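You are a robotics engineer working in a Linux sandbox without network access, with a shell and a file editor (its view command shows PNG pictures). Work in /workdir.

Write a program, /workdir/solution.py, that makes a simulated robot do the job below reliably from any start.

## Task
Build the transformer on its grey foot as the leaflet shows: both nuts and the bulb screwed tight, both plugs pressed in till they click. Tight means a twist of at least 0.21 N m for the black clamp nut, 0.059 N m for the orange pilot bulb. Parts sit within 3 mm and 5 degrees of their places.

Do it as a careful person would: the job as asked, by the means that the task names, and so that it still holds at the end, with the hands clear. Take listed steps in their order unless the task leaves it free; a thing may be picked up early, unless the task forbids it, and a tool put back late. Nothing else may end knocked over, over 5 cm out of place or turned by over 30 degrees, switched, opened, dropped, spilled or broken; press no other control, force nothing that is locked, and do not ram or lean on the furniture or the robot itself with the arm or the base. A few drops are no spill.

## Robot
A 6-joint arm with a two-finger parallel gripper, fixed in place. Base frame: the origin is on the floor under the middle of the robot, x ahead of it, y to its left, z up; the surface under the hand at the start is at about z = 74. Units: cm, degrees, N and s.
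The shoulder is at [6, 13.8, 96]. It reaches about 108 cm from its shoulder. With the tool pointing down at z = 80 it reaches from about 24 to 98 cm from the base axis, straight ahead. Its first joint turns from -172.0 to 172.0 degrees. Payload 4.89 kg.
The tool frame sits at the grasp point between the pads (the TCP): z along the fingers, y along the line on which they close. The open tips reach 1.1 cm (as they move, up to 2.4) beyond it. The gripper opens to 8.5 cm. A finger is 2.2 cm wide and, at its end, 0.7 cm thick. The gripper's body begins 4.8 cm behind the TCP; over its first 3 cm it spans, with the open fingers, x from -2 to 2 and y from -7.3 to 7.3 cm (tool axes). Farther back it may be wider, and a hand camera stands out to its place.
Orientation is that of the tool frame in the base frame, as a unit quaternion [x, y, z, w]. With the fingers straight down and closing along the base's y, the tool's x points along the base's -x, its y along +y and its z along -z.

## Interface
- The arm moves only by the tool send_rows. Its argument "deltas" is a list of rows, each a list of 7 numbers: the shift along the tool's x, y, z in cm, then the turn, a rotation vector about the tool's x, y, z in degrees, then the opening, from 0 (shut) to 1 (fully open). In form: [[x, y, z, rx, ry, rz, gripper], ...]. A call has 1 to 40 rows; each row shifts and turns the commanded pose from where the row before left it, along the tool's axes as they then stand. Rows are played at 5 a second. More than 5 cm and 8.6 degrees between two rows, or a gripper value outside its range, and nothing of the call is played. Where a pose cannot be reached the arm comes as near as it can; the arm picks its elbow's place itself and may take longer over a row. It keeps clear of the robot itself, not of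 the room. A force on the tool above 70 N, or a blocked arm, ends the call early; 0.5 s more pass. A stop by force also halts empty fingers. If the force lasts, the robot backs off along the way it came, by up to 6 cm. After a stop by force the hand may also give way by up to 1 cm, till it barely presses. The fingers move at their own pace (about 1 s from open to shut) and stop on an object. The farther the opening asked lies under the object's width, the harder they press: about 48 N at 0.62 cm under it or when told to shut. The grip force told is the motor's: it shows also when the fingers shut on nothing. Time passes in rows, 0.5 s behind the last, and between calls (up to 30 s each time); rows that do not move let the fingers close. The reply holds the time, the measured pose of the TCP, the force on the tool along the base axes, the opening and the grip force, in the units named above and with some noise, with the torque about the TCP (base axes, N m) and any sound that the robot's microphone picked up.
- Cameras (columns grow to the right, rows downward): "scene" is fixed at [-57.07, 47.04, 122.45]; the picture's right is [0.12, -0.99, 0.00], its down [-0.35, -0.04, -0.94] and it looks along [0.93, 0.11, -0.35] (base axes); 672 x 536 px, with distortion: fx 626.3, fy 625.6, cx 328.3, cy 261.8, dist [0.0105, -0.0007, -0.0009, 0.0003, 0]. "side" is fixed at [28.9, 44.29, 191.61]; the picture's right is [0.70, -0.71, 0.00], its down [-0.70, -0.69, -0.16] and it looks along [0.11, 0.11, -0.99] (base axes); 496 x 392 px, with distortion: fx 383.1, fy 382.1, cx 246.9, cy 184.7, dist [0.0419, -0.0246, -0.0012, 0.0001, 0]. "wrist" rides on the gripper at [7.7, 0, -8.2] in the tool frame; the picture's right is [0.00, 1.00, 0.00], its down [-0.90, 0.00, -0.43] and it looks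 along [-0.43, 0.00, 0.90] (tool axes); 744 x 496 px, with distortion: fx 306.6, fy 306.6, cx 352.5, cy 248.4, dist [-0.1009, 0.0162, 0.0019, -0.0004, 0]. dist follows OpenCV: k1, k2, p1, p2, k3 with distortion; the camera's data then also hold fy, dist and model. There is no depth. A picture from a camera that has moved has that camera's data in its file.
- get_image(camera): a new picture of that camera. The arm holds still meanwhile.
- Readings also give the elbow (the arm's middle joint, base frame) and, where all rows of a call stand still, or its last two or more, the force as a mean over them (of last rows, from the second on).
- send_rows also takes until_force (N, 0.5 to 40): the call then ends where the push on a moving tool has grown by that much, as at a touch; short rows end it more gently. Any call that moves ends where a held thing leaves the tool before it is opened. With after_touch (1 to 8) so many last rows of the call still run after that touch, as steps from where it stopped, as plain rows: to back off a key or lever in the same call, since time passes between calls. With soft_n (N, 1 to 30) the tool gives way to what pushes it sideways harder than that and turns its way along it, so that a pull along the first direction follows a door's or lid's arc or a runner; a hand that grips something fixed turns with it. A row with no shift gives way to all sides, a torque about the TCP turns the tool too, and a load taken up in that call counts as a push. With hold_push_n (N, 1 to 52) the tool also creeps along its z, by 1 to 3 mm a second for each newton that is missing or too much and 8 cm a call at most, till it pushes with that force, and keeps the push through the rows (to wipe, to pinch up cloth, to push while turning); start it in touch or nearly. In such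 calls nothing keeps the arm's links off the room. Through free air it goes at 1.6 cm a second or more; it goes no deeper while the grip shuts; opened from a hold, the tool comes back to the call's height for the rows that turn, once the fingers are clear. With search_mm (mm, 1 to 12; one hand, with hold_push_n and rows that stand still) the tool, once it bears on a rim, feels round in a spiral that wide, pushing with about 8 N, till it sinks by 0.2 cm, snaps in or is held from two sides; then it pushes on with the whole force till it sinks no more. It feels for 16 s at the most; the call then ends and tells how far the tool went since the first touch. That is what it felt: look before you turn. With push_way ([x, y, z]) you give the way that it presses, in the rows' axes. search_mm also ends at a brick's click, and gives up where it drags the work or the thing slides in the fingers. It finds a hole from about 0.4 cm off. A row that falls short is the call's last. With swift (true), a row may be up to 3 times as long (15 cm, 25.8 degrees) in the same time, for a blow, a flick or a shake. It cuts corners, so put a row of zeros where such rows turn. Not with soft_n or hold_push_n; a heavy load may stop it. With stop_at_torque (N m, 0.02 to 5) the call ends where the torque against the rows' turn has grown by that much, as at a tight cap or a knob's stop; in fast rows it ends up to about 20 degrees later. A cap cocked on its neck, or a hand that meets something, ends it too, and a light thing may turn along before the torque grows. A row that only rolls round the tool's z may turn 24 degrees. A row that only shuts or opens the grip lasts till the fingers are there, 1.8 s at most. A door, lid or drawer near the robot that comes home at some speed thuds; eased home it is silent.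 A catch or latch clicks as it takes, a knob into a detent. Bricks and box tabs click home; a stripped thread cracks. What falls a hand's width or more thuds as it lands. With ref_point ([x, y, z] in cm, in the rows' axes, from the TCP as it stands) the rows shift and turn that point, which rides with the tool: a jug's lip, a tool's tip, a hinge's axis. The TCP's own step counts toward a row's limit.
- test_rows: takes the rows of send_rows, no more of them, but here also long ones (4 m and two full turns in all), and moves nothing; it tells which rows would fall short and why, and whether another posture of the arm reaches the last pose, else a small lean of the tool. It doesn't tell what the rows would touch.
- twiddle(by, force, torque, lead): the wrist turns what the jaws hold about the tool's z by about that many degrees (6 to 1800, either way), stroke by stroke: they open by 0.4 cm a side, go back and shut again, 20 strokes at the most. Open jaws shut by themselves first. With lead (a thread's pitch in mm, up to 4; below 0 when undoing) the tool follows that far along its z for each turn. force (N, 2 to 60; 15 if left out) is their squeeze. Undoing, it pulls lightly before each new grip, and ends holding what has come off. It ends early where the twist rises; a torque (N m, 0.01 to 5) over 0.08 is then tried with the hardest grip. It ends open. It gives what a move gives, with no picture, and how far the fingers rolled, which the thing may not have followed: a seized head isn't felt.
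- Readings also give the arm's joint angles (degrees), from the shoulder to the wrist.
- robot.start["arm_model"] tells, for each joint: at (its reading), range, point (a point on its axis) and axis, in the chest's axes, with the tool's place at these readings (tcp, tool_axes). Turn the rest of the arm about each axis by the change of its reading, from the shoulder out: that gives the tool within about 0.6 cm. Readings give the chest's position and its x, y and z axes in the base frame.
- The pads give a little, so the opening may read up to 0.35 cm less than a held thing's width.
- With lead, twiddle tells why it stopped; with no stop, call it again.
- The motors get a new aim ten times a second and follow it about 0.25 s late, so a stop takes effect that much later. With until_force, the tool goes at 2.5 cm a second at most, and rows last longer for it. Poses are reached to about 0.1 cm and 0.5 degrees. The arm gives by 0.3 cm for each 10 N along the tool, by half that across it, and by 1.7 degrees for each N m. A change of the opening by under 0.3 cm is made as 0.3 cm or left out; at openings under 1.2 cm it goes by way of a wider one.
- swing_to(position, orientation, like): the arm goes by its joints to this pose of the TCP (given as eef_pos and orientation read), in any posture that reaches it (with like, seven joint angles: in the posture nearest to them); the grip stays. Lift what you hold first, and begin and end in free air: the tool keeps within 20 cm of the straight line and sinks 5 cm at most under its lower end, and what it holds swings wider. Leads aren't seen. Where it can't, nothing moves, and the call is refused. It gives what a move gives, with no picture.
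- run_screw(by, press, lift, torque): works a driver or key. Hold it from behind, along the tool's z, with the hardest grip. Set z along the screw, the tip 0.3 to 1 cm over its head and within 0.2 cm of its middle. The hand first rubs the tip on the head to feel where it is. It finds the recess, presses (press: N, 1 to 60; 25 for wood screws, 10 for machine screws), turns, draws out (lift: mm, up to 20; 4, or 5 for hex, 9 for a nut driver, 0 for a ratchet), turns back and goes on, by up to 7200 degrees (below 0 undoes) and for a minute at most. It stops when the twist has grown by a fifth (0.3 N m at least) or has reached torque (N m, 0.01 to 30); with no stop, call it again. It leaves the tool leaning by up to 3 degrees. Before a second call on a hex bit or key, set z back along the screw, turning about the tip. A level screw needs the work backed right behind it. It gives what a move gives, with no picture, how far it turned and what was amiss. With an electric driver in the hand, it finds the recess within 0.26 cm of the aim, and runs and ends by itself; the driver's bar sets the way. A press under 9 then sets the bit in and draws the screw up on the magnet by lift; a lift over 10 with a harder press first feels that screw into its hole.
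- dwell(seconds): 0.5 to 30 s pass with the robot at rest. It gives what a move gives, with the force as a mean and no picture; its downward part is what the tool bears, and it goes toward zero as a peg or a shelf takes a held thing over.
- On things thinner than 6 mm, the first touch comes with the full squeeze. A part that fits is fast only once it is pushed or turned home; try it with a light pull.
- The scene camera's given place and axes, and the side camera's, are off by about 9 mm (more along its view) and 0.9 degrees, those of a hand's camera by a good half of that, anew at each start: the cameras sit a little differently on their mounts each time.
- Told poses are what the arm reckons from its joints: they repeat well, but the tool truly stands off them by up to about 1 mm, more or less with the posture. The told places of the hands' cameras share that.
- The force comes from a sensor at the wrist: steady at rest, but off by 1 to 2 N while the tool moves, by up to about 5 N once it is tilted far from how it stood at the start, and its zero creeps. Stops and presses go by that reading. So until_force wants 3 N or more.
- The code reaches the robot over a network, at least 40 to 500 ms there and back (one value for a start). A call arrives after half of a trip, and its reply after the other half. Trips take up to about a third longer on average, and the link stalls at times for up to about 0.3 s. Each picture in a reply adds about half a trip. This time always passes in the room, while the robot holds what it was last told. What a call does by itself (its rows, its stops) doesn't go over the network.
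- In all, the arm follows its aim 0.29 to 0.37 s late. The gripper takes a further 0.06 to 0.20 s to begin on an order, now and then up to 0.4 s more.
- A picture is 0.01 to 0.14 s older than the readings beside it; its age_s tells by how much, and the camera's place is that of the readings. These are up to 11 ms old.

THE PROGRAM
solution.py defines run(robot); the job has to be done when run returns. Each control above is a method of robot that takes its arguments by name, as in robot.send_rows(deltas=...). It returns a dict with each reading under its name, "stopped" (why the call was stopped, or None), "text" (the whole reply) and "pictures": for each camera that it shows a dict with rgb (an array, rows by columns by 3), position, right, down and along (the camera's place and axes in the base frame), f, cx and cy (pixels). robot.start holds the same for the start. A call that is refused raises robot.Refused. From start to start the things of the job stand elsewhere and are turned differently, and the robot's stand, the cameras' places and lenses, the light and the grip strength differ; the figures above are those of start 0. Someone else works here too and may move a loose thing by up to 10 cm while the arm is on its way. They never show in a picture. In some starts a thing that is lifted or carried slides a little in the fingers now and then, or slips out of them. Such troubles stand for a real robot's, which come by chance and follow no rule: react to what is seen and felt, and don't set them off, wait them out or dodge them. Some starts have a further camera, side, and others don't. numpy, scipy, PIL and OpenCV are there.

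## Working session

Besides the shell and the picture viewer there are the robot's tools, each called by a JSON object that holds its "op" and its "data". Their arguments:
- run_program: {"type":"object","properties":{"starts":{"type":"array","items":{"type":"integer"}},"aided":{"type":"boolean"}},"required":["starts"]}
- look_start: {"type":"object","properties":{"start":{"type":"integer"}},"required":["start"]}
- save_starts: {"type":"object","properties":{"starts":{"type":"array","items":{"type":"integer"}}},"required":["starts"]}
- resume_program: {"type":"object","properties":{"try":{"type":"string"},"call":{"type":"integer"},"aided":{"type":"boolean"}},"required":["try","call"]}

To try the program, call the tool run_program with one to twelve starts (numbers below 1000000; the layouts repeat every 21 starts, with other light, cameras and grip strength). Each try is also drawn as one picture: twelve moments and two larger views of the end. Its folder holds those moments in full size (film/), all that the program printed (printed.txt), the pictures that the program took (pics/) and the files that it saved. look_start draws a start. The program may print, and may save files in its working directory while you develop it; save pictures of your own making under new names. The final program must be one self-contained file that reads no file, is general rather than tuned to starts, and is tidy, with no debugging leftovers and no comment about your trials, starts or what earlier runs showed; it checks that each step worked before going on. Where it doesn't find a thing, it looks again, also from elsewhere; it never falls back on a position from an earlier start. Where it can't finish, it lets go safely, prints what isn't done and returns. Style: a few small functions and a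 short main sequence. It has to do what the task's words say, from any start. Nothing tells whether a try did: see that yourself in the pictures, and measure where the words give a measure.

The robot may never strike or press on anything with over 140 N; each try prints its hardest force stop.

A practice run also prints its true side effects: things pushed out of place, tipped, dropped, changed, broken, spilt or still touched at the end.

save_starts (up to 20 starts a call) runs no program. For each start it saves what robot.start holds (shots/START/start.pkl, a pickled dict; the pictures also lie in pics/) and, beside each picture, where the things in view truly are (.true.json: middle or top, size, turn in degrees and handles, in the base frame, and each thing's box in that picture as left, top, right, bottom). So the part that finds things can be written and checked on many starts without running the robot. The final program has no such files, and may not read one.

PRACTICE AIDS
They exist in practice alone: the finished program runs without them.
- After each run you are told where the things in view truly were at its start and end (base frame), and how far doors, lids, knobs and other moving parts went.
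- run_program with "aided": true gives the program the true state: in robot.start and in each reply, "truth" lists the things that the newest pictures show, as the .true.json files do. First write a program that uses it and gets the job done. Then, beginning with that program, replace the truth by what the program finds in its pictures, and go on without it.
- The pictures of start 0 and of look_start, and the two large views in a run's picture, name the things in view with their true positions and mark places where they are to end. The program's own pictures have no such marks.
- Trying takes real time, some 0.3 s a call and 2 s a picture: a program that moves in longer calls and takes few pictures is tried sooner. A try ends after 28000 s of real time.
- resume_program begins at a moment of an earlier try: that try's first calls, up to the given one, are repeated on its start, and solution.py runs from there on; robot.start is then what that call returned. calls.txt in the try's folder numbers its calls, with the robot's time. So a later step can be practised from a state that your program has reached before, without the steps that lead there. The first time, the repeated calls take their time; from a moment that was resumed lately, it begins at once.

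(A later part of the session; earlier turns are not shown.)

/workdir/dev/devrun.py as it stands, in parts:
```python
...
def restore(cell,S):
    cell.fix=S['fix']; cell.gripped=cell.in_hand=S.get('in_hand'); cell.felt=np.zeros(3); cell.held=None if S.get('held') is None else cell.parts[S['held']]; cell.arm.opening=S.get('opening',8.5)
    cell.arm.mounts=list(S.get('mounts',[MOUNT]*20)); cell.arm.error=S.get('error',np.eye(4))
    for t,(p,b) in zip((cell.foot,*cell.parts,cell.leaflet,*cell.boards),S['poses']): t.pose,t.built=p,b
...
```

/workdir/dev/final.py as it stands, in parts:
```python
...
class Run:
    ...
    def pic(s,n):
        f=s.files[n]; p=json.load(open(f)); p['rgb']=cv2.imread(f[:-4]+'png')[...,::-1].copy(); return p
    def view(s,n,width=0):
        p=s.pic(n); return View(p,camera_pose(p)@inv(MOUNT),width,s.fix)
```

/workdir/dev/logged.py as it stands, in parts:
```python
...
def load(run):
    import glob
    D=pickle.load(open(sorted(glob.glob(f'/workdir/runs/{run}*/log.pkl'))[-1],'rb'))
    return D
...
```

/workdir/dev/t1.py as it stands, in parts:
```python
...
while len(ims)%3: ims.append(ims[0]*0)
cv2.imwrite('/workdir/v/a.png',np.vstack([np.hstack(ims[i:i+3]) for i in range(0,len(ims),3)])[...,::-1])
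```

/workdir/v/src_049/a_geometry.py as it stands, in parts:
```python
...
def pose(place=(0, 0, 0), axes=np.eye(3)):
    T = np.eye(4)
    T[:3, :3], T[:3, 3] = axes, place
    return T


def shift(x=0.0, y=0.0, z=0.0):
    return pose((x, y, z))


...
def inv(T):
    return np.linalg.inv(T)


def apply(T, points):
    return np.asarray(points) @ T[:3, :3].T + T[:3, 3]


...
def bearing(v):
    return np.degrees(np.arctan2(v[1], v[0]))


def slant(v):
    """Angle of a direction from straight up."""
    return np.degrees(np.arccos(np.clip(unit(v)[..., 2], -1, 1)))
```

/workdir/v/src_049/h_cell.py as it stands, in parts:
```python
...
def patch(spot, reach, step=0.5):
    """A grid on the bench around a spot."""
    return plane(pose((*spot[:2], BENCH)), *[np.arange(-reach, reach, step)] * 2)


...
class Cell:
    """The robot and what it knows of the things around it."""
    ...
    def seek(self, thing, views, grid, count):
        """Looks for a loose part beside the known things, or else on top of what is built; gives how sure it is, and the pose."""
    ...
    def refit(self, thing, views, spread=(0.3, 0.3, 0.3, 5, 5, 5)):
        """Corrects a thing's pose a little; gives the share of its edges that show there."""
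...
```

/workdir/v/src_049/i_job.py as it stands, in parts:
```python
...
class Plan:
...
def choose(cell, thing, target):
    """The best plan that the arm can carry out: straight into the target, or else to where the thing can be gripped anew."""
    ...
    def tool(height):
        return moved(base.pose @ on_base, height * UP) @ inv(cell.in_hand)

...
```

{"op": "run_program", "data": {"starts": [599291,831618,504067,527693,107514,841829,223188,379936,982653,378179,379526,159846]}}

```text
start 599291: the program ran to its end; ended at 1171 s after 398 calls; force stops 0; side effects: none; picture: runs/049_start599291/film.png
truly, at the start (base frame, cm): transformer foot middle [63.0, 1.3, 81.3], turned -95.0 degrees; iron core middle [69.7, 48.7, 78.8], turned -60.0 degrees; blue coil middle [71.2, 23.3, 77.2], turned -121.0 degrees; red coil middle [90.0, -30.1, 76.6], turned 79.0 degrees; iron yoke middle [54.4, 23.3, 75.5], turned 155.0 degrees; rubber saddle middle [57.7, 39.3, 75.6], turned 6.0 degrees; clamp bar middle [78.0, 37.4, 76.2], turned -91.0 degrees; black clamp nut middle [32.2, -14.3, 74.8], turned 75.0 degrees; black clamp nut middle [72.3, -30.6, 75.7], turned 175.0 degrees; yellow link plug middle [45.0, -20.5, 75.0], turned -158.0 degrees; white bulb holder middle [50.9, -44.8, 75.8], turned -130.0 degrees; orange pilot bulb middle [72.3, -39.0, 75.8], turned 102.0 degrees; right transformer parts board middle [62.8, -30.1, 75.2], turned -78.0 degrees; transformer leaflet middle [88.1, 2.0, 87.3], turned -90.0 degrees
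truly, at the end (base frame, cm): transformer foot middle [63.1, 1.3, 81.3], turned -95.0 degrees; iron core middle [64.0, 1.2, 79.7], turned -95.0 degrees; blue coil middle [62.5, 4.9, 80.4], turned -96.0 degrees; red coil middle [61.7, -2.1, 80.4], turned -96.0 degrees; iron yoke middle [64.0, 1.3, 84.6], turned 84.0 degrees; rubber saddle middle [64.1, 1.3, 85.5], turned -96.0 degrees; clamp bar middle [64.0, 1.2, 86.7], turned 85.0 degrees; black clamp nut middle [63.3, -6.9, 88.0], turned 79.0 degrees; black clamp nut middle [64.8, 9.4, 88.0], turned -60.0 degrees; yellow link plug middle [59.4, 5.2, 79.8], turned 84.0 degrees; white bulb holder middle [58.7, -1.8, 80.3], turned 84.0 degrees; orange pilot bulb middle [58.7, -1.8, 83.2], turned 79.0 degrees; right transformer parts board middle [62.8, -30.1, 75.2], turned -78.0 degrees; transformer leaflet middle [88.1, 2.0, 87.3], turned -90.0 degrees
The transformer is built.

start 831618: the program ran to its end; ended at 1508 s after 496 calls; force stops 0; side effects: none; picture: runs/049_start831618/film.png
truly, at the start (base frame, cm): transformer foot middle [70.4, 11.0, 81.3], turned -176.0 degrees; iron core middle [56.6, 33.6, 78.8], turned -51.0 degrees; blue coil middle [96.3, 40.0, 76.6], turned 52.0 degrees; red coil middle [48.9, -40.8, 77.2], turned -79.0 degrees; iron yoke middle [57.0, 44.9, 75.9], turned -144.0 degrees; rubber saddle middle [41.7, 13.1, 74.7], turned -168.0 degrees; clamp bar middle [73.2, 47.5, 76.2], turned -59.0 degrees; black clamp nut middle [73.8, -39.1, 75.7], turned 157.0 degrees; black clamp nut middle [68.1, -7.1, 74.8], turned -12.0 degrees; yellow link plug middle [77.8, -44.8, 74.9], turned 161.0 degrees; white bulb holder middle [75.5, -13.8, 74.9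], turned 104.0 degrees; orange pilot bulb middle [60.6, -28.6, 75.8], turned -86.0 degrees; left transformer parts board middle [62.9, 41.3, 74.8], turned -59.0 degrees
truly, at the end (base frame, cm): transformer foot middle [70.4, 11.0, 81.3], turned -176.0 degrees; iron core middle [70.4, 10.0, 79.7], turned 4.0 degrees; blue coil middle [73.8, 12.2, 80.4], turned -176.0 degrees; red coil middle [66.8, 11.7, 80.4], turned -178.0 degrees; iron yoke middle [70.4, 10.0, 84.6], turned -176.0 degrees; rubber saddle middle [70.3, 10.0, 85.5], turned -176.0 degrees; clamp bar middle [70.4, 10.0, 86.7], turned 4.0 degrees; black clamp nut middle [62.2, 9.4, 88.0], turned -171.0 degrees; black clamp nut middle [78.6, 10.6, 88.0], turned 8.0 degrees; yellow link plug middle [73.6, 15.2, 79.8], turned 4.0 degrees; white bulb holder middle [66.7, 14.7, 80.3], turned 2.0 degrees; orange pilot bulb middle [66.7, 14.7, 83.2], turned 170.0 degrees; left transformer parts board middle [62.9, 41.3, 74.8], turned -59.0 degrees
Trouble: the plug does not go in.
The transformer is built.

start 504067: the program ran to its end; ended at 1338 s after 434 calls; force stops 0; side effects: none; picture: runs/049_start504067/film.png
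truly, at the start (base frame, cm): transformer foot middle [48.0, 57.8, 81.3], turned 0.0 degrees; iron core middle [15.4, 44.5, 78.8], turned 119.0 degrees; blue coil middle [27.5, 57.8, 77.1], turned -165.0 degrees; red coil middle [84.9, 66.9, 77.5], turned -153.0 degrees; iron yoke middle [3.7, 51.8, 75.9], turned 158.0 degrees; rubber saddle middle [34.4, 40.7, 74.7], turned -115.0 degrees; clamp bar middle [10.5, 70.5, 76.2], turned 9.0 degrees; black clamp nut middle [49.7, 44.7, 74.8], turned 156.0 degrees; black clamp nut middle [64.4, 61.6, 74.8], turned 54.0 degrees; yellow link plug middle [65.5, 52.8, 74.9], turned 95.0 degrees; white bulb holder middle [94.5, 56.0, 75.8], turned 158.0 degrees; orange pilot bulb middle [70.6, 54.4, 75.8], turned 72.0 degrees
truly, at the end (base frame, cm): transformer foot middle [48.0, 57.8, 81.3], turned 0.0 degrees; iron core middle [48.0, 58.8, 79.7], turned 0.0 degrees; blue coil middle [44.5, 56.9, 80.4], turned 0.0 degrees; red coil middle [51.5, 56.8, 80.4], turned -1.0 degrees; iron yoke middle [48.0, 58.8, 84.6], turned -1.0 degrees; rubber saddle middle [48.0, 58.9, 85.5], turned 179.0 degrees; clamp bar middle [48.1, 58.8, 86.7], turned 0.0 degrees; black clamp nut middle [56.2, 58.8, 88.0], turned 121.0 degrees; black clamp nut middle [39.8, 58.8, 88.0], turned -24.0 degrees; yellow link plug middle [44.5, 53.8, 79.8], turned -180.0 degrees; white bulb holder middle [51.5, 53.8, 80.3], turned 179.0 degrees; orange pilot bulb middle [51.5, 53.8, 83.2], turned -126.0 degrees
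The transformer is built.

start 527693: the program ran to its end; ended at 2562 s after 1047 calls; force stops 0; side effects: none; picture: runs/049_start527693/film.png
truly, at the start (base frame, cm): transformer foot middle [71.9, 18.0, 81.3], turned 74.0 degrees; iron core middle [64.8, 36.8, 78.8], turned -31.0 degrees; blue coil middle [48.6, 25.9, 76.6], turned -166.0 degrees; red coil middle [91.0, -13.8, 76.6], turned 171.0 degrees; iron yoke middle [47.4, 56.9, 75.5], turned -123.0 degrees; rubber saddle middle [59.3, 63.1, 75.2], turned 152.0 degrees; clamp bar middle [78.2, 49.8, 76.2], turned -87.0 degrees; black clamp nut middle [76.8, -34.3, 74.8], turned -87.0 degrees; black clamp nut middle [77.6, -9.9, 75.7], turned 58.0 degrees; yellow link plug middle [55.8, 19.0, 74.9], turned 59.0 degrees; white bulb holder middle [54.4, 11.3, 74.9], turned -27.0 degrees; orange pilot bulb middle [66.3, -34.7, 74.9], turned 66.0 degrees
truly, at the end (base frame, cm): transformer foot middle [71.9, 18.0, 81.3], turned 74.0 degrees; iron core middle [70.9, 18.3, 79.7], turned 74.0 degrees; blue coil middle [71.9, 14.4, 80.4], turned 73.0 degrees; red coil middle [73.7, 21.1, 80.4], turned 74.0 degrees; iron yoke middle [70.8, 18.2, 84.6], turned -106.0 degrees; rubber saddle middle [70.8, 18.3, 85.5], turned -106.0 degrees; clamp bar middle [70.9, 18.3, 86.7], turned -106.0 degrees; black clamp nut middle [73.2, 26.2, 88.0], turned 15.0 degrees; black clamp nut middle [68.6, 10.4, 88.0], turned 135.0 degrees; yellow link plug middle [74.8, 13.5, 79.8], turned 73.0 degrees; white bulb holder middle [76.6, 20.3, 80.3], turned 74.0 degrees; orange pilot bulb middle [54.1, -48.4, 74.9], turned 148.0 degrees
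Trouble: the fingers missed the bulb.
Trouble: there is no way to take the bulb.
Trouble: the bulb is not to be found.
Trouble: the bulb is not to be found.
Trouble: the bulb is not to be found.
Trouble: the bulb is not to be found.
Trouble: the bulb is not to be found.
Trouble: the bulb is not to be found.
Trouble: the bulb is not to be found.
Not mounted: bulb.

start 107514: the program ran to its end; ended at 1186 s after 413 calls; force stops 0; side effects: none; picture: runs/049_start107514/film.png
truly, at the start (base frame, cm): transformer foot middle [68.0, 8.2, 81.3], turned -87.0 degrees; iron core middle [76.9, 23.9, 77.9], turned -156.0 degrees; blue coil middle [69.0, 48.4, 77.5], turned -164.0 degrees; red coil middle [53.3, 9.7, 76.6], turned 179.0 degrees; iron yoke middle [73.5, 59.0, 75.0], turned 173.0 degrees; rubber saddle middle [55.8, 26.6, 75.4], turned -92.0 degrees; clamp bar middle [79.1, 42.7, 76.2], turned -83.0 degrees; black clamp nut middle [97.7, -19.9, 74.8], turned -82.0 degrees; black clamp nut middle [56.2, -39.3, 75.7], turned 106.0 degrees; yellow link plug middle [79.3, -33.4, 75.8], turned 164.0 degrees; white bulb holder middle [60.0, -40.8, 75.8], turned -126.0 degrees; orange pilot bulb middle [45.6, -6.6, 74.9], turned -81.0 degrees; right transformer parts board middle [69.0, -29.6, 75.2], turned -95.0 degrees
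truly, at the end (base frame, cm): transformer foot middle [68.0, 8.2, 81.3], turned -87.0 degrees; iron core middle [69.0, 8.2, 79.7], turned 93.0 degrees; blue coil middle [66.9, 11.7, 80.4], turned -87.0 degrees; red coil middle [67.3, 4.6, 80.4], turned -88.0 degrees; iron yoke middle [69.0, 8.2, 84.6], turned 94.0 degrees; rubber saddle middle [69.0, 8.2, 85.5], turned 93.0 degrees; clamp bar middle [69.0, 8.2, 86.7], turned 93.0 degrees; black clamp nut middle [69.5, 0.1, 88.0], turned -139.0 degrees; black clamp nut middle [68.5, 16.4, 88.0], turned 38.0 degrees; yellow link plug middle [63.9, 11.5, 79.8], turned 93.0 degrees; white bulb holder middle [64.2, 4.5, 80.3], turned 92.0 degrees; orange pilot bulb middle [64.3, 4.5, 83.2], turned -165.0 degrees; right transformer parts board middle [69.0, -29.5, 75.2], turned -95.0 degrees
The transformer is built.

start 841829: the program ran to its end; ended at 1324 s after 435 calls; force stops 0; side effects: none; picture: runs/049_start841829/film.png
truly, at the start (base frame, cm): transformer foot middle [73.4, 28.5, 81.3], turned -32.0 degrees; iron core middle [46.7, 33.3, 78.8], turned 41.0 degrees; blue coil middle [51.3, 16.9, 76.6], turned 155.0 degrees; red coil middle [86.3, -14.3, 77.3], turned -161.0 degrees; iron yoke middle [63.2, 41.5, 75.0], turned -158.0 degrees; rubber saddle middle [28.4, 55.2, 74.7], turned -26.0 degrees; clamp bar middle [53.1, 55.5, 76.2], turned -44.0 degrees; black clamp nut middle [63.8, 15.5, 74.8], turned -157.0 degrees; black clamp nut middle [109.2, 25.4, 74.8], turned -169.0 degrees; yellow link plug middle [64.2, 0.8, 74.9], turned -108.0 degrees; white bulb holder middle [82.8, 2.2, 75.1], turned 66.0 degrees; orange pilot bulb middle [87.2, -4.6, 75.8],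 turned 36.0 degrees
truly, at the end (base frame, cm): transformer foot middle [73.4, 28.5, 81.3], turned -32.0 degrees; iron core middle [73.9, 29.4, 79.7], turned -32.0 degrees; blue coil middle [69.9, 29.6, 80.4], turned -32.0 degrees; red coil middle [75.9, 25.8, 80.4], turned -32.0 degrees; iron yoke middle [73.9, 29.3, 84.6], turned 148.0 degrees; rubber saddle middle [73.8, 29.4, 85.5], turned -32.0 degrees; clamp bar middle [73.9, 29.3, 86.7], turned -32.0 degrees; black clamp nut middle [66.9, 33.7, 88.0], turned 147.0 degrees; black clamp nut middle [80.9, 25.0, 88.0], turned -82.0 degrees; yellow link plug middle [68.3, 27.0, 79.8], turned 148.0 degrees; white bulb holder middle [74.3, 23.2, 80.3], turned 148.0 degrees; orange pilot bulb middle [74.3, 23.3, 83.2], turned -180.0 degrees
The transformer is built.

start 223188: the program ran to its end; ended at 1430 s after 434 calls; force stops 0; side effects: none; picture: runs/049_start223188/film.png
truly, at the start (base frame, cm): transformer foot middle [42.7, 56.8, 81.3], turned -53.0 degrees; iron core middle [23.5, 50.5, 77.9], turned 16.0 degrees; blue coil middle [19.1, 61.0, 77.5], turned -131.0 degrees; red coil middle [80.1, 37.7, 77.3], turned 42.0 degrees; iron yoke middle [9.8, 85.1, 75.9], turned -60.0 degrees; rubber saddle middle [36.9, 89.8, 74.7], turned -58.0 degrees; clamp bar middle [25.1, 86.7, 76.2], turned -33.0 degrees; black clamp nut middle [83.5, 24.4, 74.8], turned 83.0 degrees; black clamp nut middle [76.1, 48.0, 74.8], turned -61.0 degrees; yellow link plug middle [29.6, 46.0, 74.9], turned 73.0 degrees; white bulb holder middle [60.7, 51.5, 74.9], turned -153.0 degrees; orange pilot bulb middle [63.7, 15.1, 75.8], turned -14.0 degrees; left transformer parts board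 middle [18.6, 76.6, 74.8], turned -33.0 degrees
truly, at the end (base frame, cm): transformer foot middle [42.7, 56.8, 81.3], turned -53.0 degrees; iron core middle [43.5, 57.5, 79.7], turned 127.0 degrees; blue coil middle [39.8, 59.0, 80.4], turned -53.0 degrees; red coil middle [44.0, 53.4, 80.4], turned -53.0 degrees; iron yoke middle [43.6, 57.5, 84.6], turned -53.0 degrees; rubber saddle middle [43.6, 57.5, 85.5], turned -54.0 degrees; clamp bar middle [43.5, 57.5, 86.7], turned -54.0 degrees; black clamp nut middle [48.4, 50.8, 88.0], turned -172.0 degrees; black clamp nut middle [38.6, 64.0, 88.0], turned 73.0 degrees; yellow link plug middle [37.4, 57.2, 79.8], turned 127.0 degrees; white bulb holder middle [41.6, 51.6, 80.3], turned 127.0 degrees; orange pilot bulb middle [41.6, 51.6, 83.2], turned -129.0 degrees; left transformer parts board middle [18.6, 76.6, 74.8], turned -33.0 degrees
The transformer is built.

start 379936: the program ran to its end; ended at 1251 s after 464 calls; force stops 0; side effects: none; picture: runs/049_start379936/film.png
truly, at the start (base frame, cm): transformer foot middle [48.0, 57.8, 81.3], turned 0.0 degrees; iron core middle [15.4, 44.5, 78.8], turned 119.0 degrees; blue coil middle [27.5, 57.8, 77.1], turned -165.0 degrees; red coil middle [84.9, 66.9, 77.5], turned -153.0 degrees; iron yoke middle [3.7, 51.8, 75.9], turned 158.0 degrees; rubber saddle middle [34.4, 40.7, 74.7], turned -115.0 degrees; clamp bar middle [10.5, 70.5, 76.2], turned 9.0 degrees; black clamp nut middle [49.7, 44.7, 74.8], turned 156.0 degrees; black clamp nut middle [64.4, 61.6, 74.8], turned 54.0 degrees; yellow link plug middle [65.5, 52.8, 74.9], turned 95.0 degrees; white bulb holder middle [94.5, 56.0, 75.8], turned 158.0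 degrees; orange pilot bulb middle [70.6, 54.4, 75.8], turned 72.0 degrees; left transformer parts board middle [12.3, 58.6, 74.8], turned 9.0 degrees
truly, at the end (base frame, cm): transformer foot middle [48.0, 57.8, 81.3], turned 0.0 degrees; iron core middle [48.1, 58.8, 79.7], turned 0.0 degrees; blue coil middle [44.6, 56.9, 80.4], turned 0.0 degrees; red coil middle [51.6, 56.8, 80.4], turned 0.0 degrees; iron yoke middle [48.1, 58.8, 84.6], turned 0.0 degrees; rubber saddle middle [48.0, 58.8, 85.5], turned 180.0 degrees; clamp bar middle [48.1, 58.8, 86.7], turned 0.0 degrees; black clamp nut middle [56.2, 58.8, 88.0], turned 127.0 degrees; black clamp nut middle [39.8, 58.8, 88.0], turned -28.0 degrees; yellow link plug middle [44.6, 53.9, 79.8], turned 180.0 degrees; white bulb holder middle [51.6, 53.8, 80.3], turned -180.0 degrees; orange pilot bulb middle [51.6, 53.8, 83.2], turned -136.0 degrees; left transformer parts board middle [12.3, 58.6, 74.8], turned 9.0 degrees
Trouble: the arm stopped on its way: stopped in row 4: the held thing left the tool; the commanded pose is now the measured one.
Trouble: the arm stopped on its way: stopped in row 9: the held thing left the tool; the commanded pose is now the measured one.
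The transformer is built.

start 982653: the program ran to its end; ended at 1343 s after 417 calls; force stops 0; side effects: none; picture: runs/049_start982653/film.png
truly, at the start (base frame, cm): transformer foot middle [42.7, 56.8, 81.3], turned -53.0 degrees; iron core middle [23.5, 50.5, 77.9], turned 16.0 degrees; blue coil middle [19.1, 61.0, 77.5], turned -131.0 degrees; red coil middle [80.1, 37.7, 77.3], turned 42.0 degrees; iron yoke middle [9.8, 85.1, 75.9], turned -60.0 degrees; rubber saddle middle [37.0, 89.8, 74.7], turned -59.0 degrees; clamp bar middle [25.2, 86.7, 76.2], turned -33.0 degrees; black clamp nut middle [83.5, 24.4, 74.8], turned 83.0 degrees; black clamp nut middle [76.1, 48.0, 74.8], turned -61.0 degrees; yellow link plug middle [29.6, 46.0, 74.9], turned 73.0 degrees; white bulb holder middle [60.7, 51.5, 74.9], turned -153.0 degrees; orange pilot bulb middle [63.7, 15.0, 75.8], turned -14.0 degrees; right transformer parts board middle [64.4, 27.1, 75.2], turned -32.0 degrees
truly, at the end (base frame, cm): transformer foot middle [42.7, 56.8, 81.3], turned -53.0 degrees; iron core middle [43.5, 57.4, 79.7], turned 127.0 degrees; blue coil middle [39.9, 59.1, 80.4], turned -53.0 degrees; red coil middle [44.0, 53.5, 80.4], turned -56.0 degrees; iron yoke middle [43.6, 57.5, 84.6], turned -54.0 degrees; rubber saddle middle [43.5, 57.5, 85.5], turned -54.0 degrees; clamp bar middle [43.5, 57.4, 86.7], turned -53.0 degrees; black clamp nut middle [48.4, 50.8, 88.0], turned 178.0 degrees; black clamp nut middle [38.6, 64.0, 88.0], turned -52.0 degrees; yellow link plug middle [37.4, 57.3, 79.8], turned 127.0 degrees; white bulb holder middle [41.5, 51.8, 80.3], turned 124.0 degrees; orange pilot bulb middle [41.5, 51.8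, 83.2], turned -156.0 degrees; right transformer parts board middle [64.4, 27.2, 75.2], turned -33.0 degrees
The transformer is built.

start 378179: the program ran to its end; ended at 1348 s after 489 calls; force stops 0; side effects: none; picture: runs/049_start378179/film.png
truly, at the start (base frame, cm): transformer foot middle [35.8, 57.5, 81.3], turned -68.0 degrees; iron core middle [6.9, 45.2, 78.8], turned -3.0 degrees; blue coil middle [-9.8, 39.3, 77.1], turned 38.0 degrees; red coil middle [63.5, 63.8, 77.5], turned 116.0 degrees; iron yoke middle [26.4, 37.1, 75.0], turned 158.0 degrees; rubber saddle middle [16.2, 54.1, 75.2], turned 37.0 degrees; clamp bar middle [2.7, 69.6, 76.2], turned -1.0 degrees; black clamp nut middle [81.7, 48.3, 75.7], turned -16.0 degrees; black clamp nut middle [73.5, 60.7, 75.7], turned -151.0 degrees; yellow link plug middle [78.1, 46.5, 75.8], turned 21.0 degrees; white bulb holder middle [69.9, 50.9, 75.8], turned -151.0 degrees; orange pilot bulb middle [74.2, 78.2, 74.9], turned 77.0 degrees; left transformer parts board middle [2.5, 57.6, 74.8], turned -1.0 degrees
truly, at the end (base frame, cm): transformer foot middle [35.8, 57.5, 81.3], turned -68.0 degrees; iron core middle [36.7, 57.9, 79.7], turned -68.0 degrees; blue coil middle [33.5, 60.4, 80.4], turned -67.0 degrees; red coil middle [36.2, 53.9, 80.4], turned -69.0 degrees; iron yoke middle [36.7, 57.9, 84.6], turned -68.0 degrees; rubber saddle middle [36.7, 57.9, 85.5], turned 112.0 degrees; clamp bar middle [36.7, 57.8, 86.7], turned 112.0 degrees; black clamp nut middle [39.9, 50.3, 88.0], turned -2.0 degrees; black clamp nut middle [33.6, 65.5, 88.0], turned -119.0 degrees; yellow link plug middle [30.8, 59.2, 79.8], turned 113.0 degrees;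 white bulb holder middle [33.4, 52.8, 80.3], turned 111.0 degrees; orange pilot bulb middle [33.4, 52.8, 83.2], turned 17.0 degrees; left transformer parts board middle [2.5, 57.6, 74.8], turned -1.0 degrees
Trouble: the arm stopped on its way: stopped in row 16: the held thing left the tool; the commanded pose is now the measured one.
Trouble: the fingers missed the nut.
The transformer is built.

start 379526: the program ran to its end; ended at 1268 s after 435 calls; force stops 0; side effects: none; picture: runs/049_start379526/film.png
truly, at the start (base frame, cm): transformer foot middle [63.0, 1.3, 81.3], turned -95.0 degrees; iron core middle [69.7, 48.7, 78.8], turned -60.0 degrees; blue coil middle [71.2, 23.3, 77.2], turned -121.0 degrees; red coil middle [90.0, -30.1, 76.6], turned 79.0 degrees; iron yoke middle [54.4, 23.3, 75.5], turned 155.0 degrees; rubber saddle middle [57.7, 39.3, 75.6], turned 6.0 degrees; clamp bar middle [78.0, 37.4, 76.2], turned -91.0 degrees; black clamp nut middle [32.2, -14.3, 74.8], turned 75.0 degrees; black clamp nut middle [72.3, -30.6, 75.7], turned 175.0 degrees; yellow link plug middle [45.0, -20.5, 75.0], turned -158.0 degrees; white bulb holder middle [50.9, -44.8, 75.8], turned -130.0 degrees; orange pilot bulb middle [72.3, -39.0, 75.8], turned 102.0 degrees; right transformer parts board middle [62.8, -30.1, 75.2], turned -78.0 degrees
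truly, at the end (base frame, cm): transformer foot middle [63.0, 1.3, 81.3], turned -95.0 degrees; iron core middle [64.0, 1.2, 79.7], turned -95.0 degrees; blue coil middle [62.4, 4.9, 80.4], turned -96.0 degrees; red coil middle [61.7, -2.1, 80.4], turned -96.0 degrees; iron yoke middle [64.0, 1.2, 84.6], turned 85.0 degrees; rubber saddle middle [64.0, 1.2, 85.5], turned -95.0 degrees; clamp bar middle [64.0, 1.2, 86.7], turned 85.0 degrees; black clamp nut middle [63.3, -6.9, 88.0], turned 3.0 degrees; black clamp nut middle [64.8, 9.4, 88.0], turned -61.0 degrees; yellow link plug middle [59.4, 5.2, 79.8], turned 84.0 degrees; white bulb holder middle [58.7, -1.8, 80.3], turned 84.0 degrees; orange pilot bulb middle [58.8, -1.8, 83.2], turned 147.0 degrees; right transformer parts board middle [62.8, -30.1, 75.2], turned -78.0 degrees
Trouble: the arm stopped on its way: stopped in row 1: the held thing left the tool; the commanded pose is now the measured one.
The transformer is built.

start 159846: the program ran to its end; ended at 1329 s after 473 calls; force stops 0; side effects: none; picture: runs/049_start159846/film.png
truly, at the start (base frame, cm): transformer foot middle [68.0, 8.2, 81.3], turned -87.0 degrees; iron core middle [76.9, 23.9, 77.9], turned -156.0 degrees; blue coil middle [69.0, 48.4, 77.5], turned -164.0 degrees; red coil middle [53.3, 9.7, 76.6], turned 179.0 degrees; iron yoke middle [73.5, 59.0, 75.0], turned 173.0 degrees; rubber saddle middle [55.8, 26.6, 75.4], turned -92.0 degrees; clamp bar middle [79.1, 42.7, 76.2], turned -83.0 degrees; black clamp nut middle [97.7, -19.9, 74.8], turned -82.0 degrees; black clamp nut middle [56.2, -39.3, 75.7], turned 106.0 degrees; yellow link plug middle [79.3, -33.4, 75.8], turned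 164.0 degrees; white bulb holder middle [60.0, -40.8, 75.8], turned -126.0 degrees; orange pilot bulb middle [45.6, -6.6, 74.9], turned -81.0 degrees; right transformer parts board middle [69.0, -29.6, 75.2], turned -95.0 degrees; transformer leaflet middle [93.1, 7.0, 87.3], turned -90.0 degrees
truly, at the end (base frame, cm): transformer foot middle [68.0, 8.2, 81.3], turned -86.0 degrees; iron core middle [69.0, 8.2, 79.7], turned 93.0 degrees; blue coil middle [66.9, 11.5, 80.4], turned -86.0 degrees; red coil middle [67.2, 4.6, 80.4], turned -87.0 degrees; iron yoke middle [69.0, 8.1, 84.6], turned 94.0 degrees; rubber saddle middle [69.1, 8.2, 85.5], turned 94.0 degrees; clamp bar middle [68.9, 8.2, 86.7], turned 94.0 degrees; black clamp nut middle [68.5, 16.4, 88.0], turned -140.0 degrees; black clamp nut middle [69.5, 0.1, 88.0], turned 89.0 degrees; yellow link plug middle [63.8, 11.3, 79.8], turned 94.0 degrees; white bulb holder middle [64.2, 4.4, 80.3], turned 93.0 degrees; orange pilot bulb middle [64.2, 4.4, 83.2], turned 176.0 degrees; right transformer parts board middle [69.0, -29.6, 75.2], turned -95.0 degrees; transformer leaflet middle [93.1, 7.0, 87.3], turned -90.0 degrees
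Trouble: the arm stopped on its way: stopped in row 7: the held thing left the tool; the commanded pose is now the measured one.
Trouble: no free way.
The transformer is built.
```

```bash
cd /workdir; ls runs/049_start527693 | head -20; cat dev/final.py | head -40; sed -n 1,60p runs/049_start527693/calls.txt | cut -c1-150
```

```text
calls.txt
film
film.png
pics
printed.txt
solution.py
# views from the pics/ folder of a run of the final build, by call number
from data import *
import glob,json
class Run:
    def __init__(s,prefix):
        s.d=sorted(glob.glob(f'/workdir/runs/{prefix}*'))[-1]
        calls=[int(l.split()[0]) for l in open(s.d+'/calls.txt') if 'get_image' in l]
        files=sorted((f for f in glob.glob(s.d+'/pics/*_wrist.json') if '/000_' not in f),key=lambda f:int(f.split('/')[-1].split('_')[0]))
        s.files=dict(zip(calls,files)); s.calls=calls; s.fix=np.eye(4)
    def pic(s,n):
        f=s.files[n]; p=json.load(open(f)); p['rgb']=cv2.imread(f[:-4]+'png')[...,::-1].copy(); return p
    def view(s,n,width=0):
        p=s.pic(n); return View(p,camera_pose(p)@inv(MOUNT),width,s.fix)
1 2.5 s send_rows
2 2.8 s get_image
3 5.2 s send_rows
4 5.4 s get_image
5 7.8 s send_rows
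6 8.0 s get_image
7 14.3 s send_rows
8 14.4 s get_image
9 17.2 s send_rows
10 17.4 s get_image
11 20.9 s send_rows
12 21.0 s get_image
13 24.6 s send_rows
14 24.7 s get_image
15 28.5 s send_rows
16 28.6 s get_image
17 33.6 s send_rows
18 33.8 s get_image
19 36.4 s send_rows
20 36.5 s get_image
21 39.0 s send_rows
22 39.1 s get_image
23 41.8 s send_rows
24 41.9 s get_image
25 44.5 s send_rows
26 44.7 s get_image
27 47.2 s send_rows
28 47.3 s get_image
29 49.8 s send_rows
30 49.9 s get_image
31 52.8 s send_rows
32 52.9 s get_image
33 84.1 s send_rows
34 84.3 s get_image
35 87.0 s send_rows
36 87.1 s get_image
37 91.7 s dwell
38 91.8 s get_image
39 112.0 s send_rows
40 115.8 s send_rows
41 115.9 s get_image
42 117.3 s send_rows
43 119.7 s send_rows
44 121.3 s send_rows
45 122.4 s send_rows
46 124.2 s send_rows
47 125.6 s send_rows
48 126.8 s send_rows
49 130.8 s send_rows
50 131.0 s get_image
51 133.9 s send_rows
52 134.0 s get_image
53 136.8 s send_rows
54 136.9 s get_image
55 139.2 s send_rows
56 139.3 s get_image
57 141.9 s send_rows
58 142.0 s get_image
59 144.6 s send_rows
60 144.7 s get_image
```

View /workdir/runs/049_start527693/film.png

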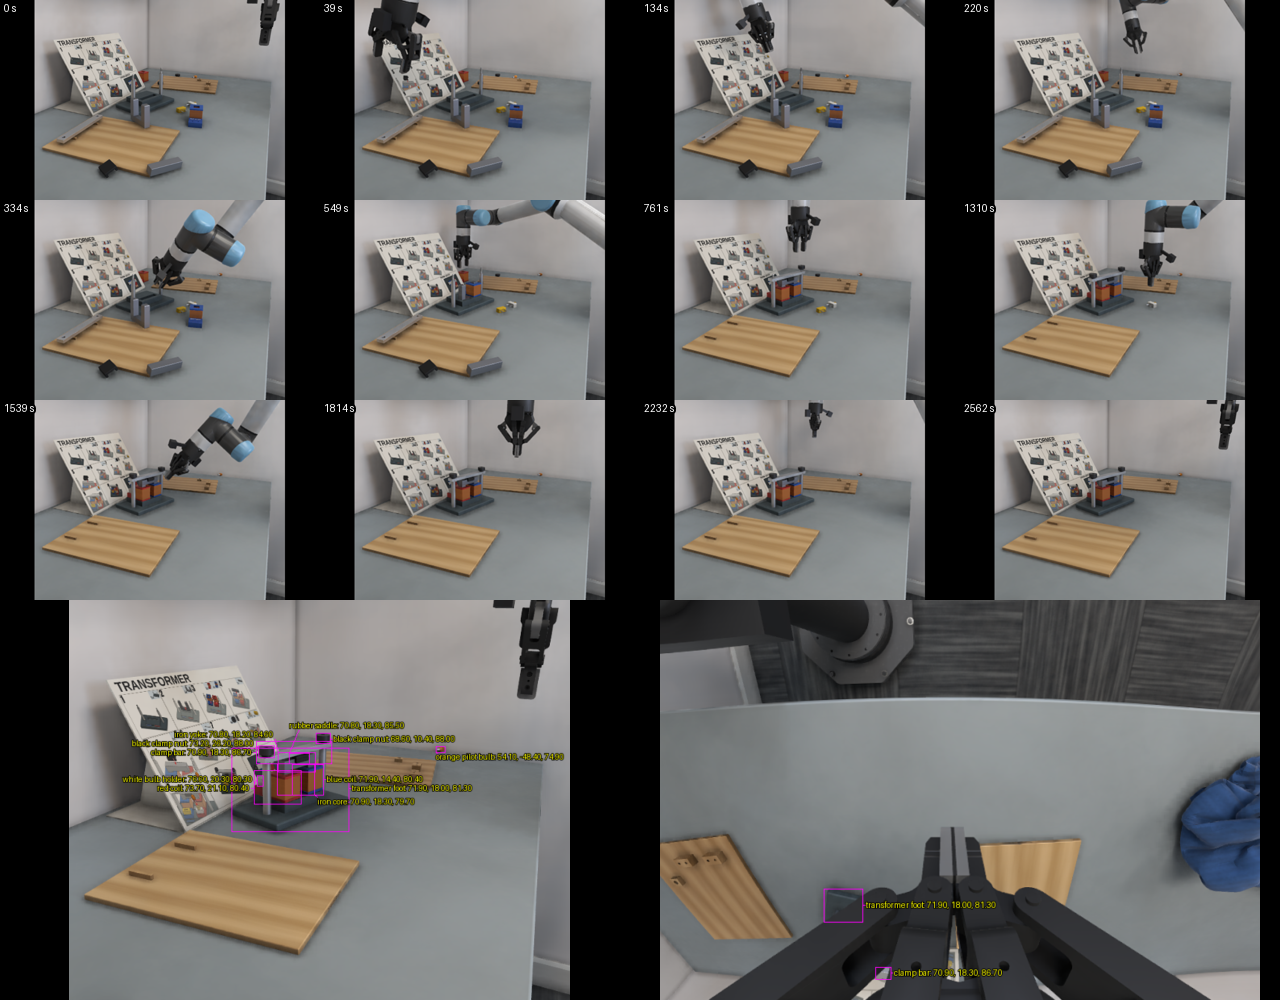

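```bash
cd /workdir/dev && cat rebuild.py; cat > t.py <<'E'
from final import *
r=Run('049_start527693')
print(r.calls[:70])
ims=[]
for n in (34,36,38,41,50,52,*[c for c in r.calls if c>52][8:14]):
    p=r.pic(n); im=cv2.resize(p['rgb'],(496,331)); cv2.putText(im,str(n),(5,20),0,0.7,(255,255,0),2); ims.append(im)
cv2.imwrite('/workdir/v/a.png',np.vstack([np.hstack(ims[i:i+3]) for i in range(0,12,3)])[...,::-1])
E
OMP_NUM_THREADS=1 python t.py
```

```text
# rebuild.py RUN : state after the survey of a final-build run, from its pictures -> v/RUN.pkl
from final import *
from devrun import state
R=Run(sys.argv[1]); cell=Cell(Fake); it=iter(R.calls); cell.travel=lambda T:None
def look():
    p=R.pic(next(it)); return View(p,camera_pose(p)@inv(MOUNT),OPEN,cell.fix)
cell.look=look; cell.look_at=lambda *a,**k:look()
p=json.load(open(R.d+'/pics/000_scene.json')); p['rgb']=cv2.imread(R.d+'/pics/000_scene.png')[...,::-1].copy()
class Rb: start={'pictures':{'scene':p}}
cell.arm.robot=Rb
V=cell.find_furniture(); cell.measure_furniture(V); cell.survey(V); print(*(f'{p.name} {p.middle.round(1) if p.pose is not None else None};' for p in (cell.foot,*cell.parts)))
pickle.dump(state(cell),open(f'/workdir/v/{sys.argv[1]}.pkl','wb'))
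[2, 4, 6, 8, 10, 12, 14, 16, 18, 20, 22, 24, 26, 28, 30, 32, 34, 36, 38, 41, 50, 52, 54, 56, 58, 60, 62, 64, 66, 68, 70, 76, 78, 80, 82, 84, 86, 88, 90, 92, 94, 96, 98, 100, 102, 104, 106, 108, 110, 112, 114, 116, 118, 120, 122, 124, 126, 128, 130, 132, 134, 136, 138, 140, 142, 144, 146, 148, 150, 152]
```

View /workdir/v/a.png

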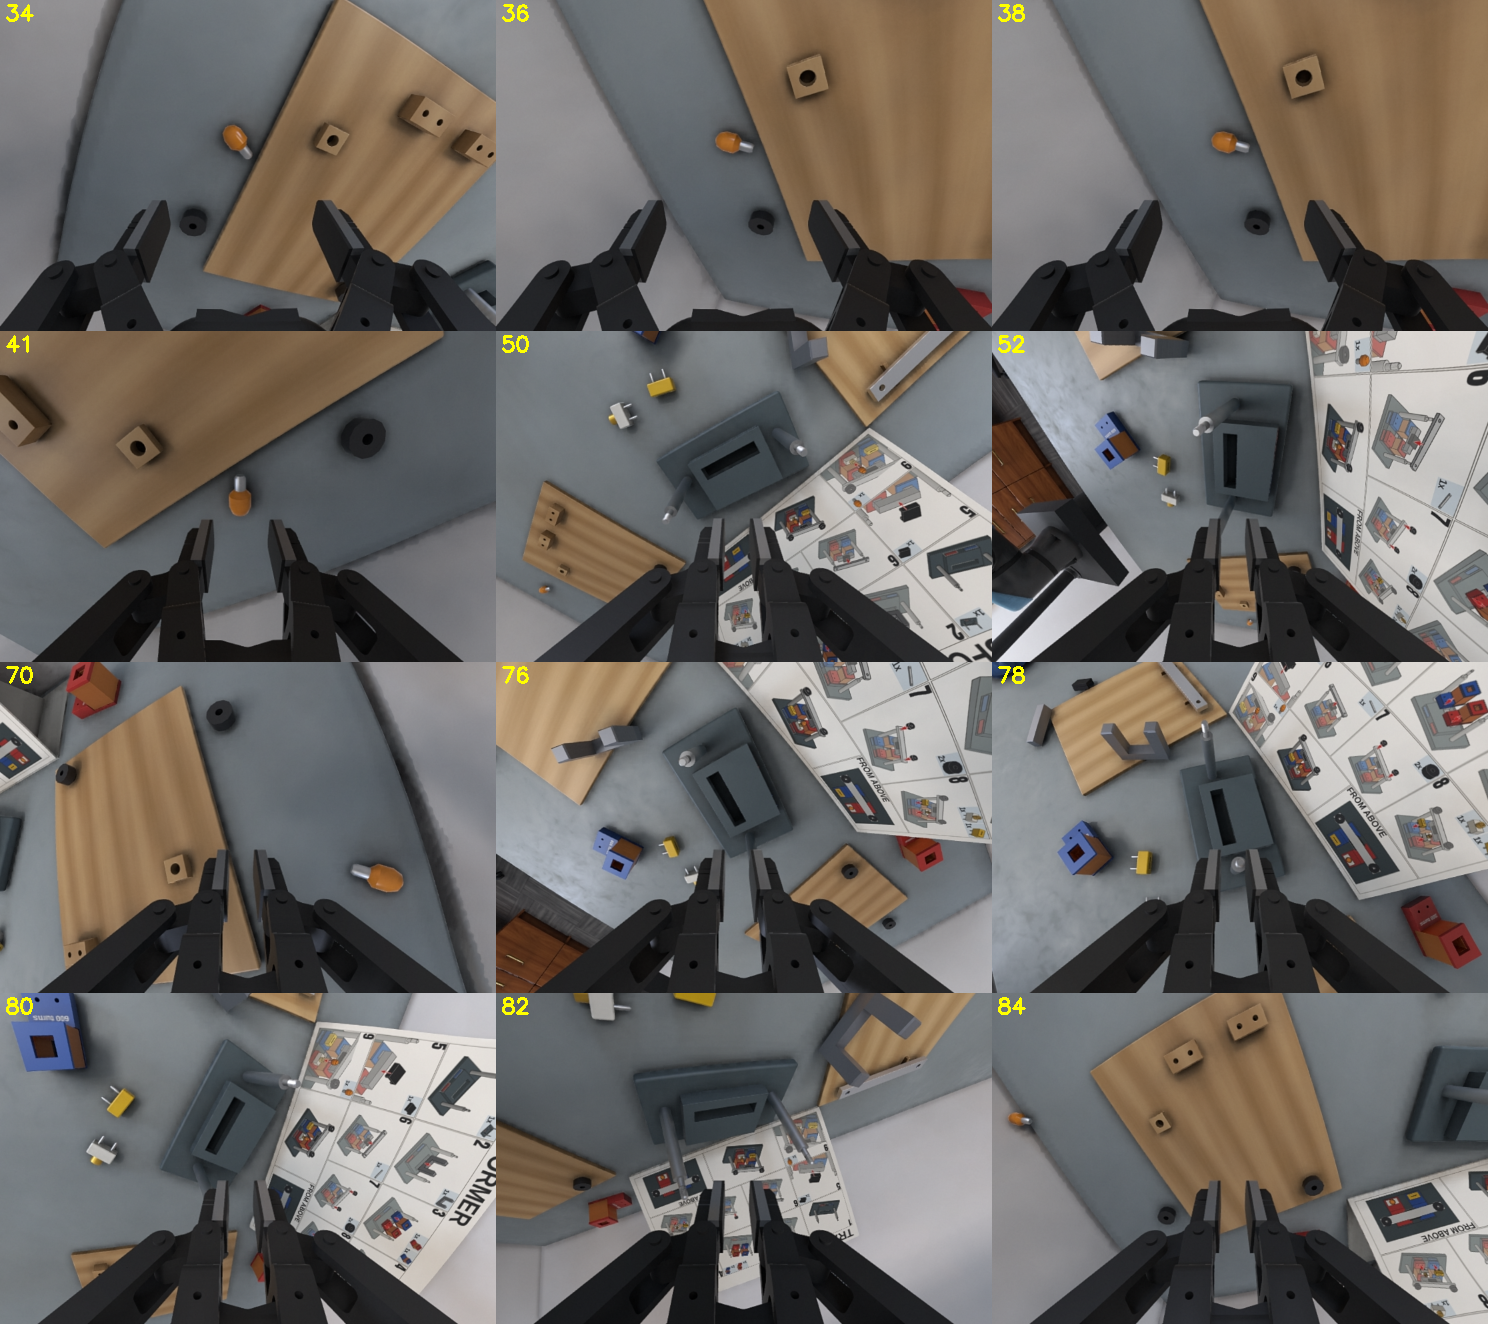

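```bash
cd /workdir/dev && OMP_NUM_THREADS=1 python rebuild.py 049_start527693 | tail -1; cat > t.py <<'E'
from final import *
from devrun import restore
import time
R=Run('049_start527693'); cell=Cell(Fake); restore(cell,pickle.load(open('/workdir/v/049_start527693.pkl','rb'))); R.fix=cell.fix
bulb=cell.parts[-1]; print('leaflet',cell.leaflet.pose[:3,3],bearing(cell.leaflet.pose[:3,0]),'bulb end',apply(inv(cell.leaflet.pose),(54.1,-48.4,74.9)))
V=[R.view(34,8.5),R.view(36,8.5)]
m,bulb.pose=cell.seek(bulb,V,patch(bulb.middle,16),2); print(m,cell.refit(bulb,V),bulb.middle,bulb.pose[:3,2])
cell.way_to=lambda *a:[1]
t=time.time(); p=choose(cell,bulb,cell.boards[1]); g=p.grasp; print(time.time()-t,p.base and p.base.name,g.pose[:3,3],g.pose[:3,1],g.pose[:3,2],g.width,g.opening,g.cost,'lean',slant(-(p.start@g.pose)[:3,2]))
T=p.start@g.pose; print('tool',T[:3,3],T[:3,2],T[:3,1])
v=R.view(41,3.4); T=v.tool@shift(z=5); print('real',T[:3,3],T[:3,2],T[:3,1], inv(bulb.pose)@T[:,3])
print(cell.refit(bulb,V+[v]),bulb.middle,bulb.pose[:3,2])
print([ (n,R.view(n).tool[:3,3].round(0).tolist()) for n in R.calls if 60<n<78])
E
OMP_NUM_THREADS=1 python t.py; sed -n 68,78p ../runs/049_start527693/calls.txt; grep -h "^take bulb" ../runs/0[34]*_start*/log.txt | wc -l;  grep -h "missed the bulb" ../runs/0[34]*_start*/log.txt | wc -l
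```

```text
foot [71.9 17.9 81.5]; core [64.8 36.8 78.9]; blue coil [48.6 25.8 76.7]; red coil [ 91.  -13.9  76.7]; yoke [47.4 56.9 75.7]; saddle [59.3 63.1 75.3]; bar [78.3 49.7 76.3]; nut [ 77.5 -10.   75.8]; nut [ 76.7 -34.3  75.3]; plug [55.8 19.  75. ]; holder [54.3 11.3 75. ]; bulb [ 66.2 -34.8  74.9];
leaflet [93.11 17.14 74.  ] -90.2109588450135 bulb end [ 65.69 -38.77   0.9 ]
1.2693915155804412 0.9235668789808917 [ 66.25 -34.78  75.01] [-0.41 -0.91  0.03]
68 159.4 s get_image
69 163.9 s dwell
70 164.1 s get_image
71 195.3 s send_rows
72 197.1 s send_rows
73 198.5 s send_rows
74 201.0 s send_rows
75 205.1 s send_rows
76 205.2 s get_image
77 207.7 s send_rows
78 207.8 s get_image
175
3Traceback (most recent call last):
  File "/workdir/dev/t.py", line 9, in <module>
    t=time.time(); p=choose(cell,bulb,cell.boards[1]); g=p.grasp; print(time.time()-t,p.base and p.base.name,g.pose[:3,3],g.pose[:3,1],g.pose[:3,2],g.width,g.opening,g.cost,'lean',slant(-(p.start@g.pose)[:3,2]))
                     ^^^^^^
NameError: name 'choose' is not defined
```

```bash
cd /workdir/dev; cat t_wall.py | head -30; sed -i 's/^from final import \*/from final import *\nfrom i_job import */' t.py; OMP_NUM_THREADS=1 python t.py; grep -l "missed the bulb" ../runs/0[34]*_start*/log.txt; grep -n "ROOM" ../src/*.py | cut -c1-170
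```

```text
from t_parts import *
cell=Cell(Fake); ims=[]
for run in FULL:
    D=load(run); tr,fix=prep(D,cell); L=cell.leaflet.pose
    V=views(D,'wide',fix)+views(D,'foot',fix)+views(D,'survey',fix); ground=plane(L,np.arange(-50,60,2),np.arange(-54,6,2)).reshape(-1,3)
    C=[Clues(v,ground,[(cell.leaflet.shape,L)]) for v in V]; out=[]
    for g,ax,ts in ((plane(L,np.arange(50,80,.5),np.arange(-40,0,1.)),1,np.arange(50,80,.5)),(plane(L,np.r_[-50:-25,25:50]*1.,np.arange(0,25,.5)),0,np.arange(0,25,.5))):
        a=0;n=.01
        for c in C:
            at=c.view.pixels(g); a=a+sample(c.maps(['bench'],np.s_[::2,::2])[1][...,0],at/2).sum(ax); n=n+sample(c.open,at).sum(ax)
        pr=a/n; out.append(ts[np.argmin(np.diff(ndimage.gaussian_filter1d(pr,1)))]+.25)
    print(run,out,L[:2,3],euler(L)[0].round(),'corner',apply(L,(*out,0))[:2])
leaflet [93.11 17.14 74.  ] -90.2109588450135 bulb end [ 65.69 -38.77   0.9 ]
1.2693915155804412 0.9235668789808917 [ 66.25 -34.78  75.01] [-0.41 -0.91  0.03]
10.153030633926392 None [0.   1.71 2.2 ] [1. 0. 0.] [ 0. -1.  0.] 1.8 3.4000000000000004 0.1 lean 6.360107745268576
tool [ 65.93 -35.03  76.72] [ 0.08 -0.07 -0.99] [ 0.91 -0.41  0.11]
real [ 65.97 -35.08  76.75] [ 0.04 -0.04 -1.  ] [ 0.91 -0.41  0.05] [ 1.66 -0.51  2.23  1.  ]
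0.9098360655737705 [ 66.23 -34.78  75.06] [-0.42 -0.91  0.04]
[(62, [61.0, -16.0, 92.0]), (64, [55.0, -15.0, 88.0]), (66, [66.0, -36.0, 85.0]), (68, [59.0, -36.0, 82.0]), (70, [59.0, -36.0, 82.0]), (76, [73.0, 19.0, 100.0])]
../runs/040_start718383/log.txt
../runs/047_start899504/log.txt
../runs/048_start692003/log.txt
../src/f_world.py:9:ROOM = Body([*WALLS, PROP])                             # walls, cupboard, floor and leaflet, in the leaflet's axes
../src/f_world.py:10:TIGHT_ROOM = Body([*WALLS, PROP * (0.87, 1, 1)])        # the same where the leaflet's edge may be brushed
../src/f_world.py:188:    for (scant, room), up in itertools.product(((False, ROOM), (True, ROOM), (True, TIGHT_ROOM)), thing.rests):
../src/h_cell.py:36:        self.leaflet, self.boards = Thing("leaflet", ROOM), make_boards()
```

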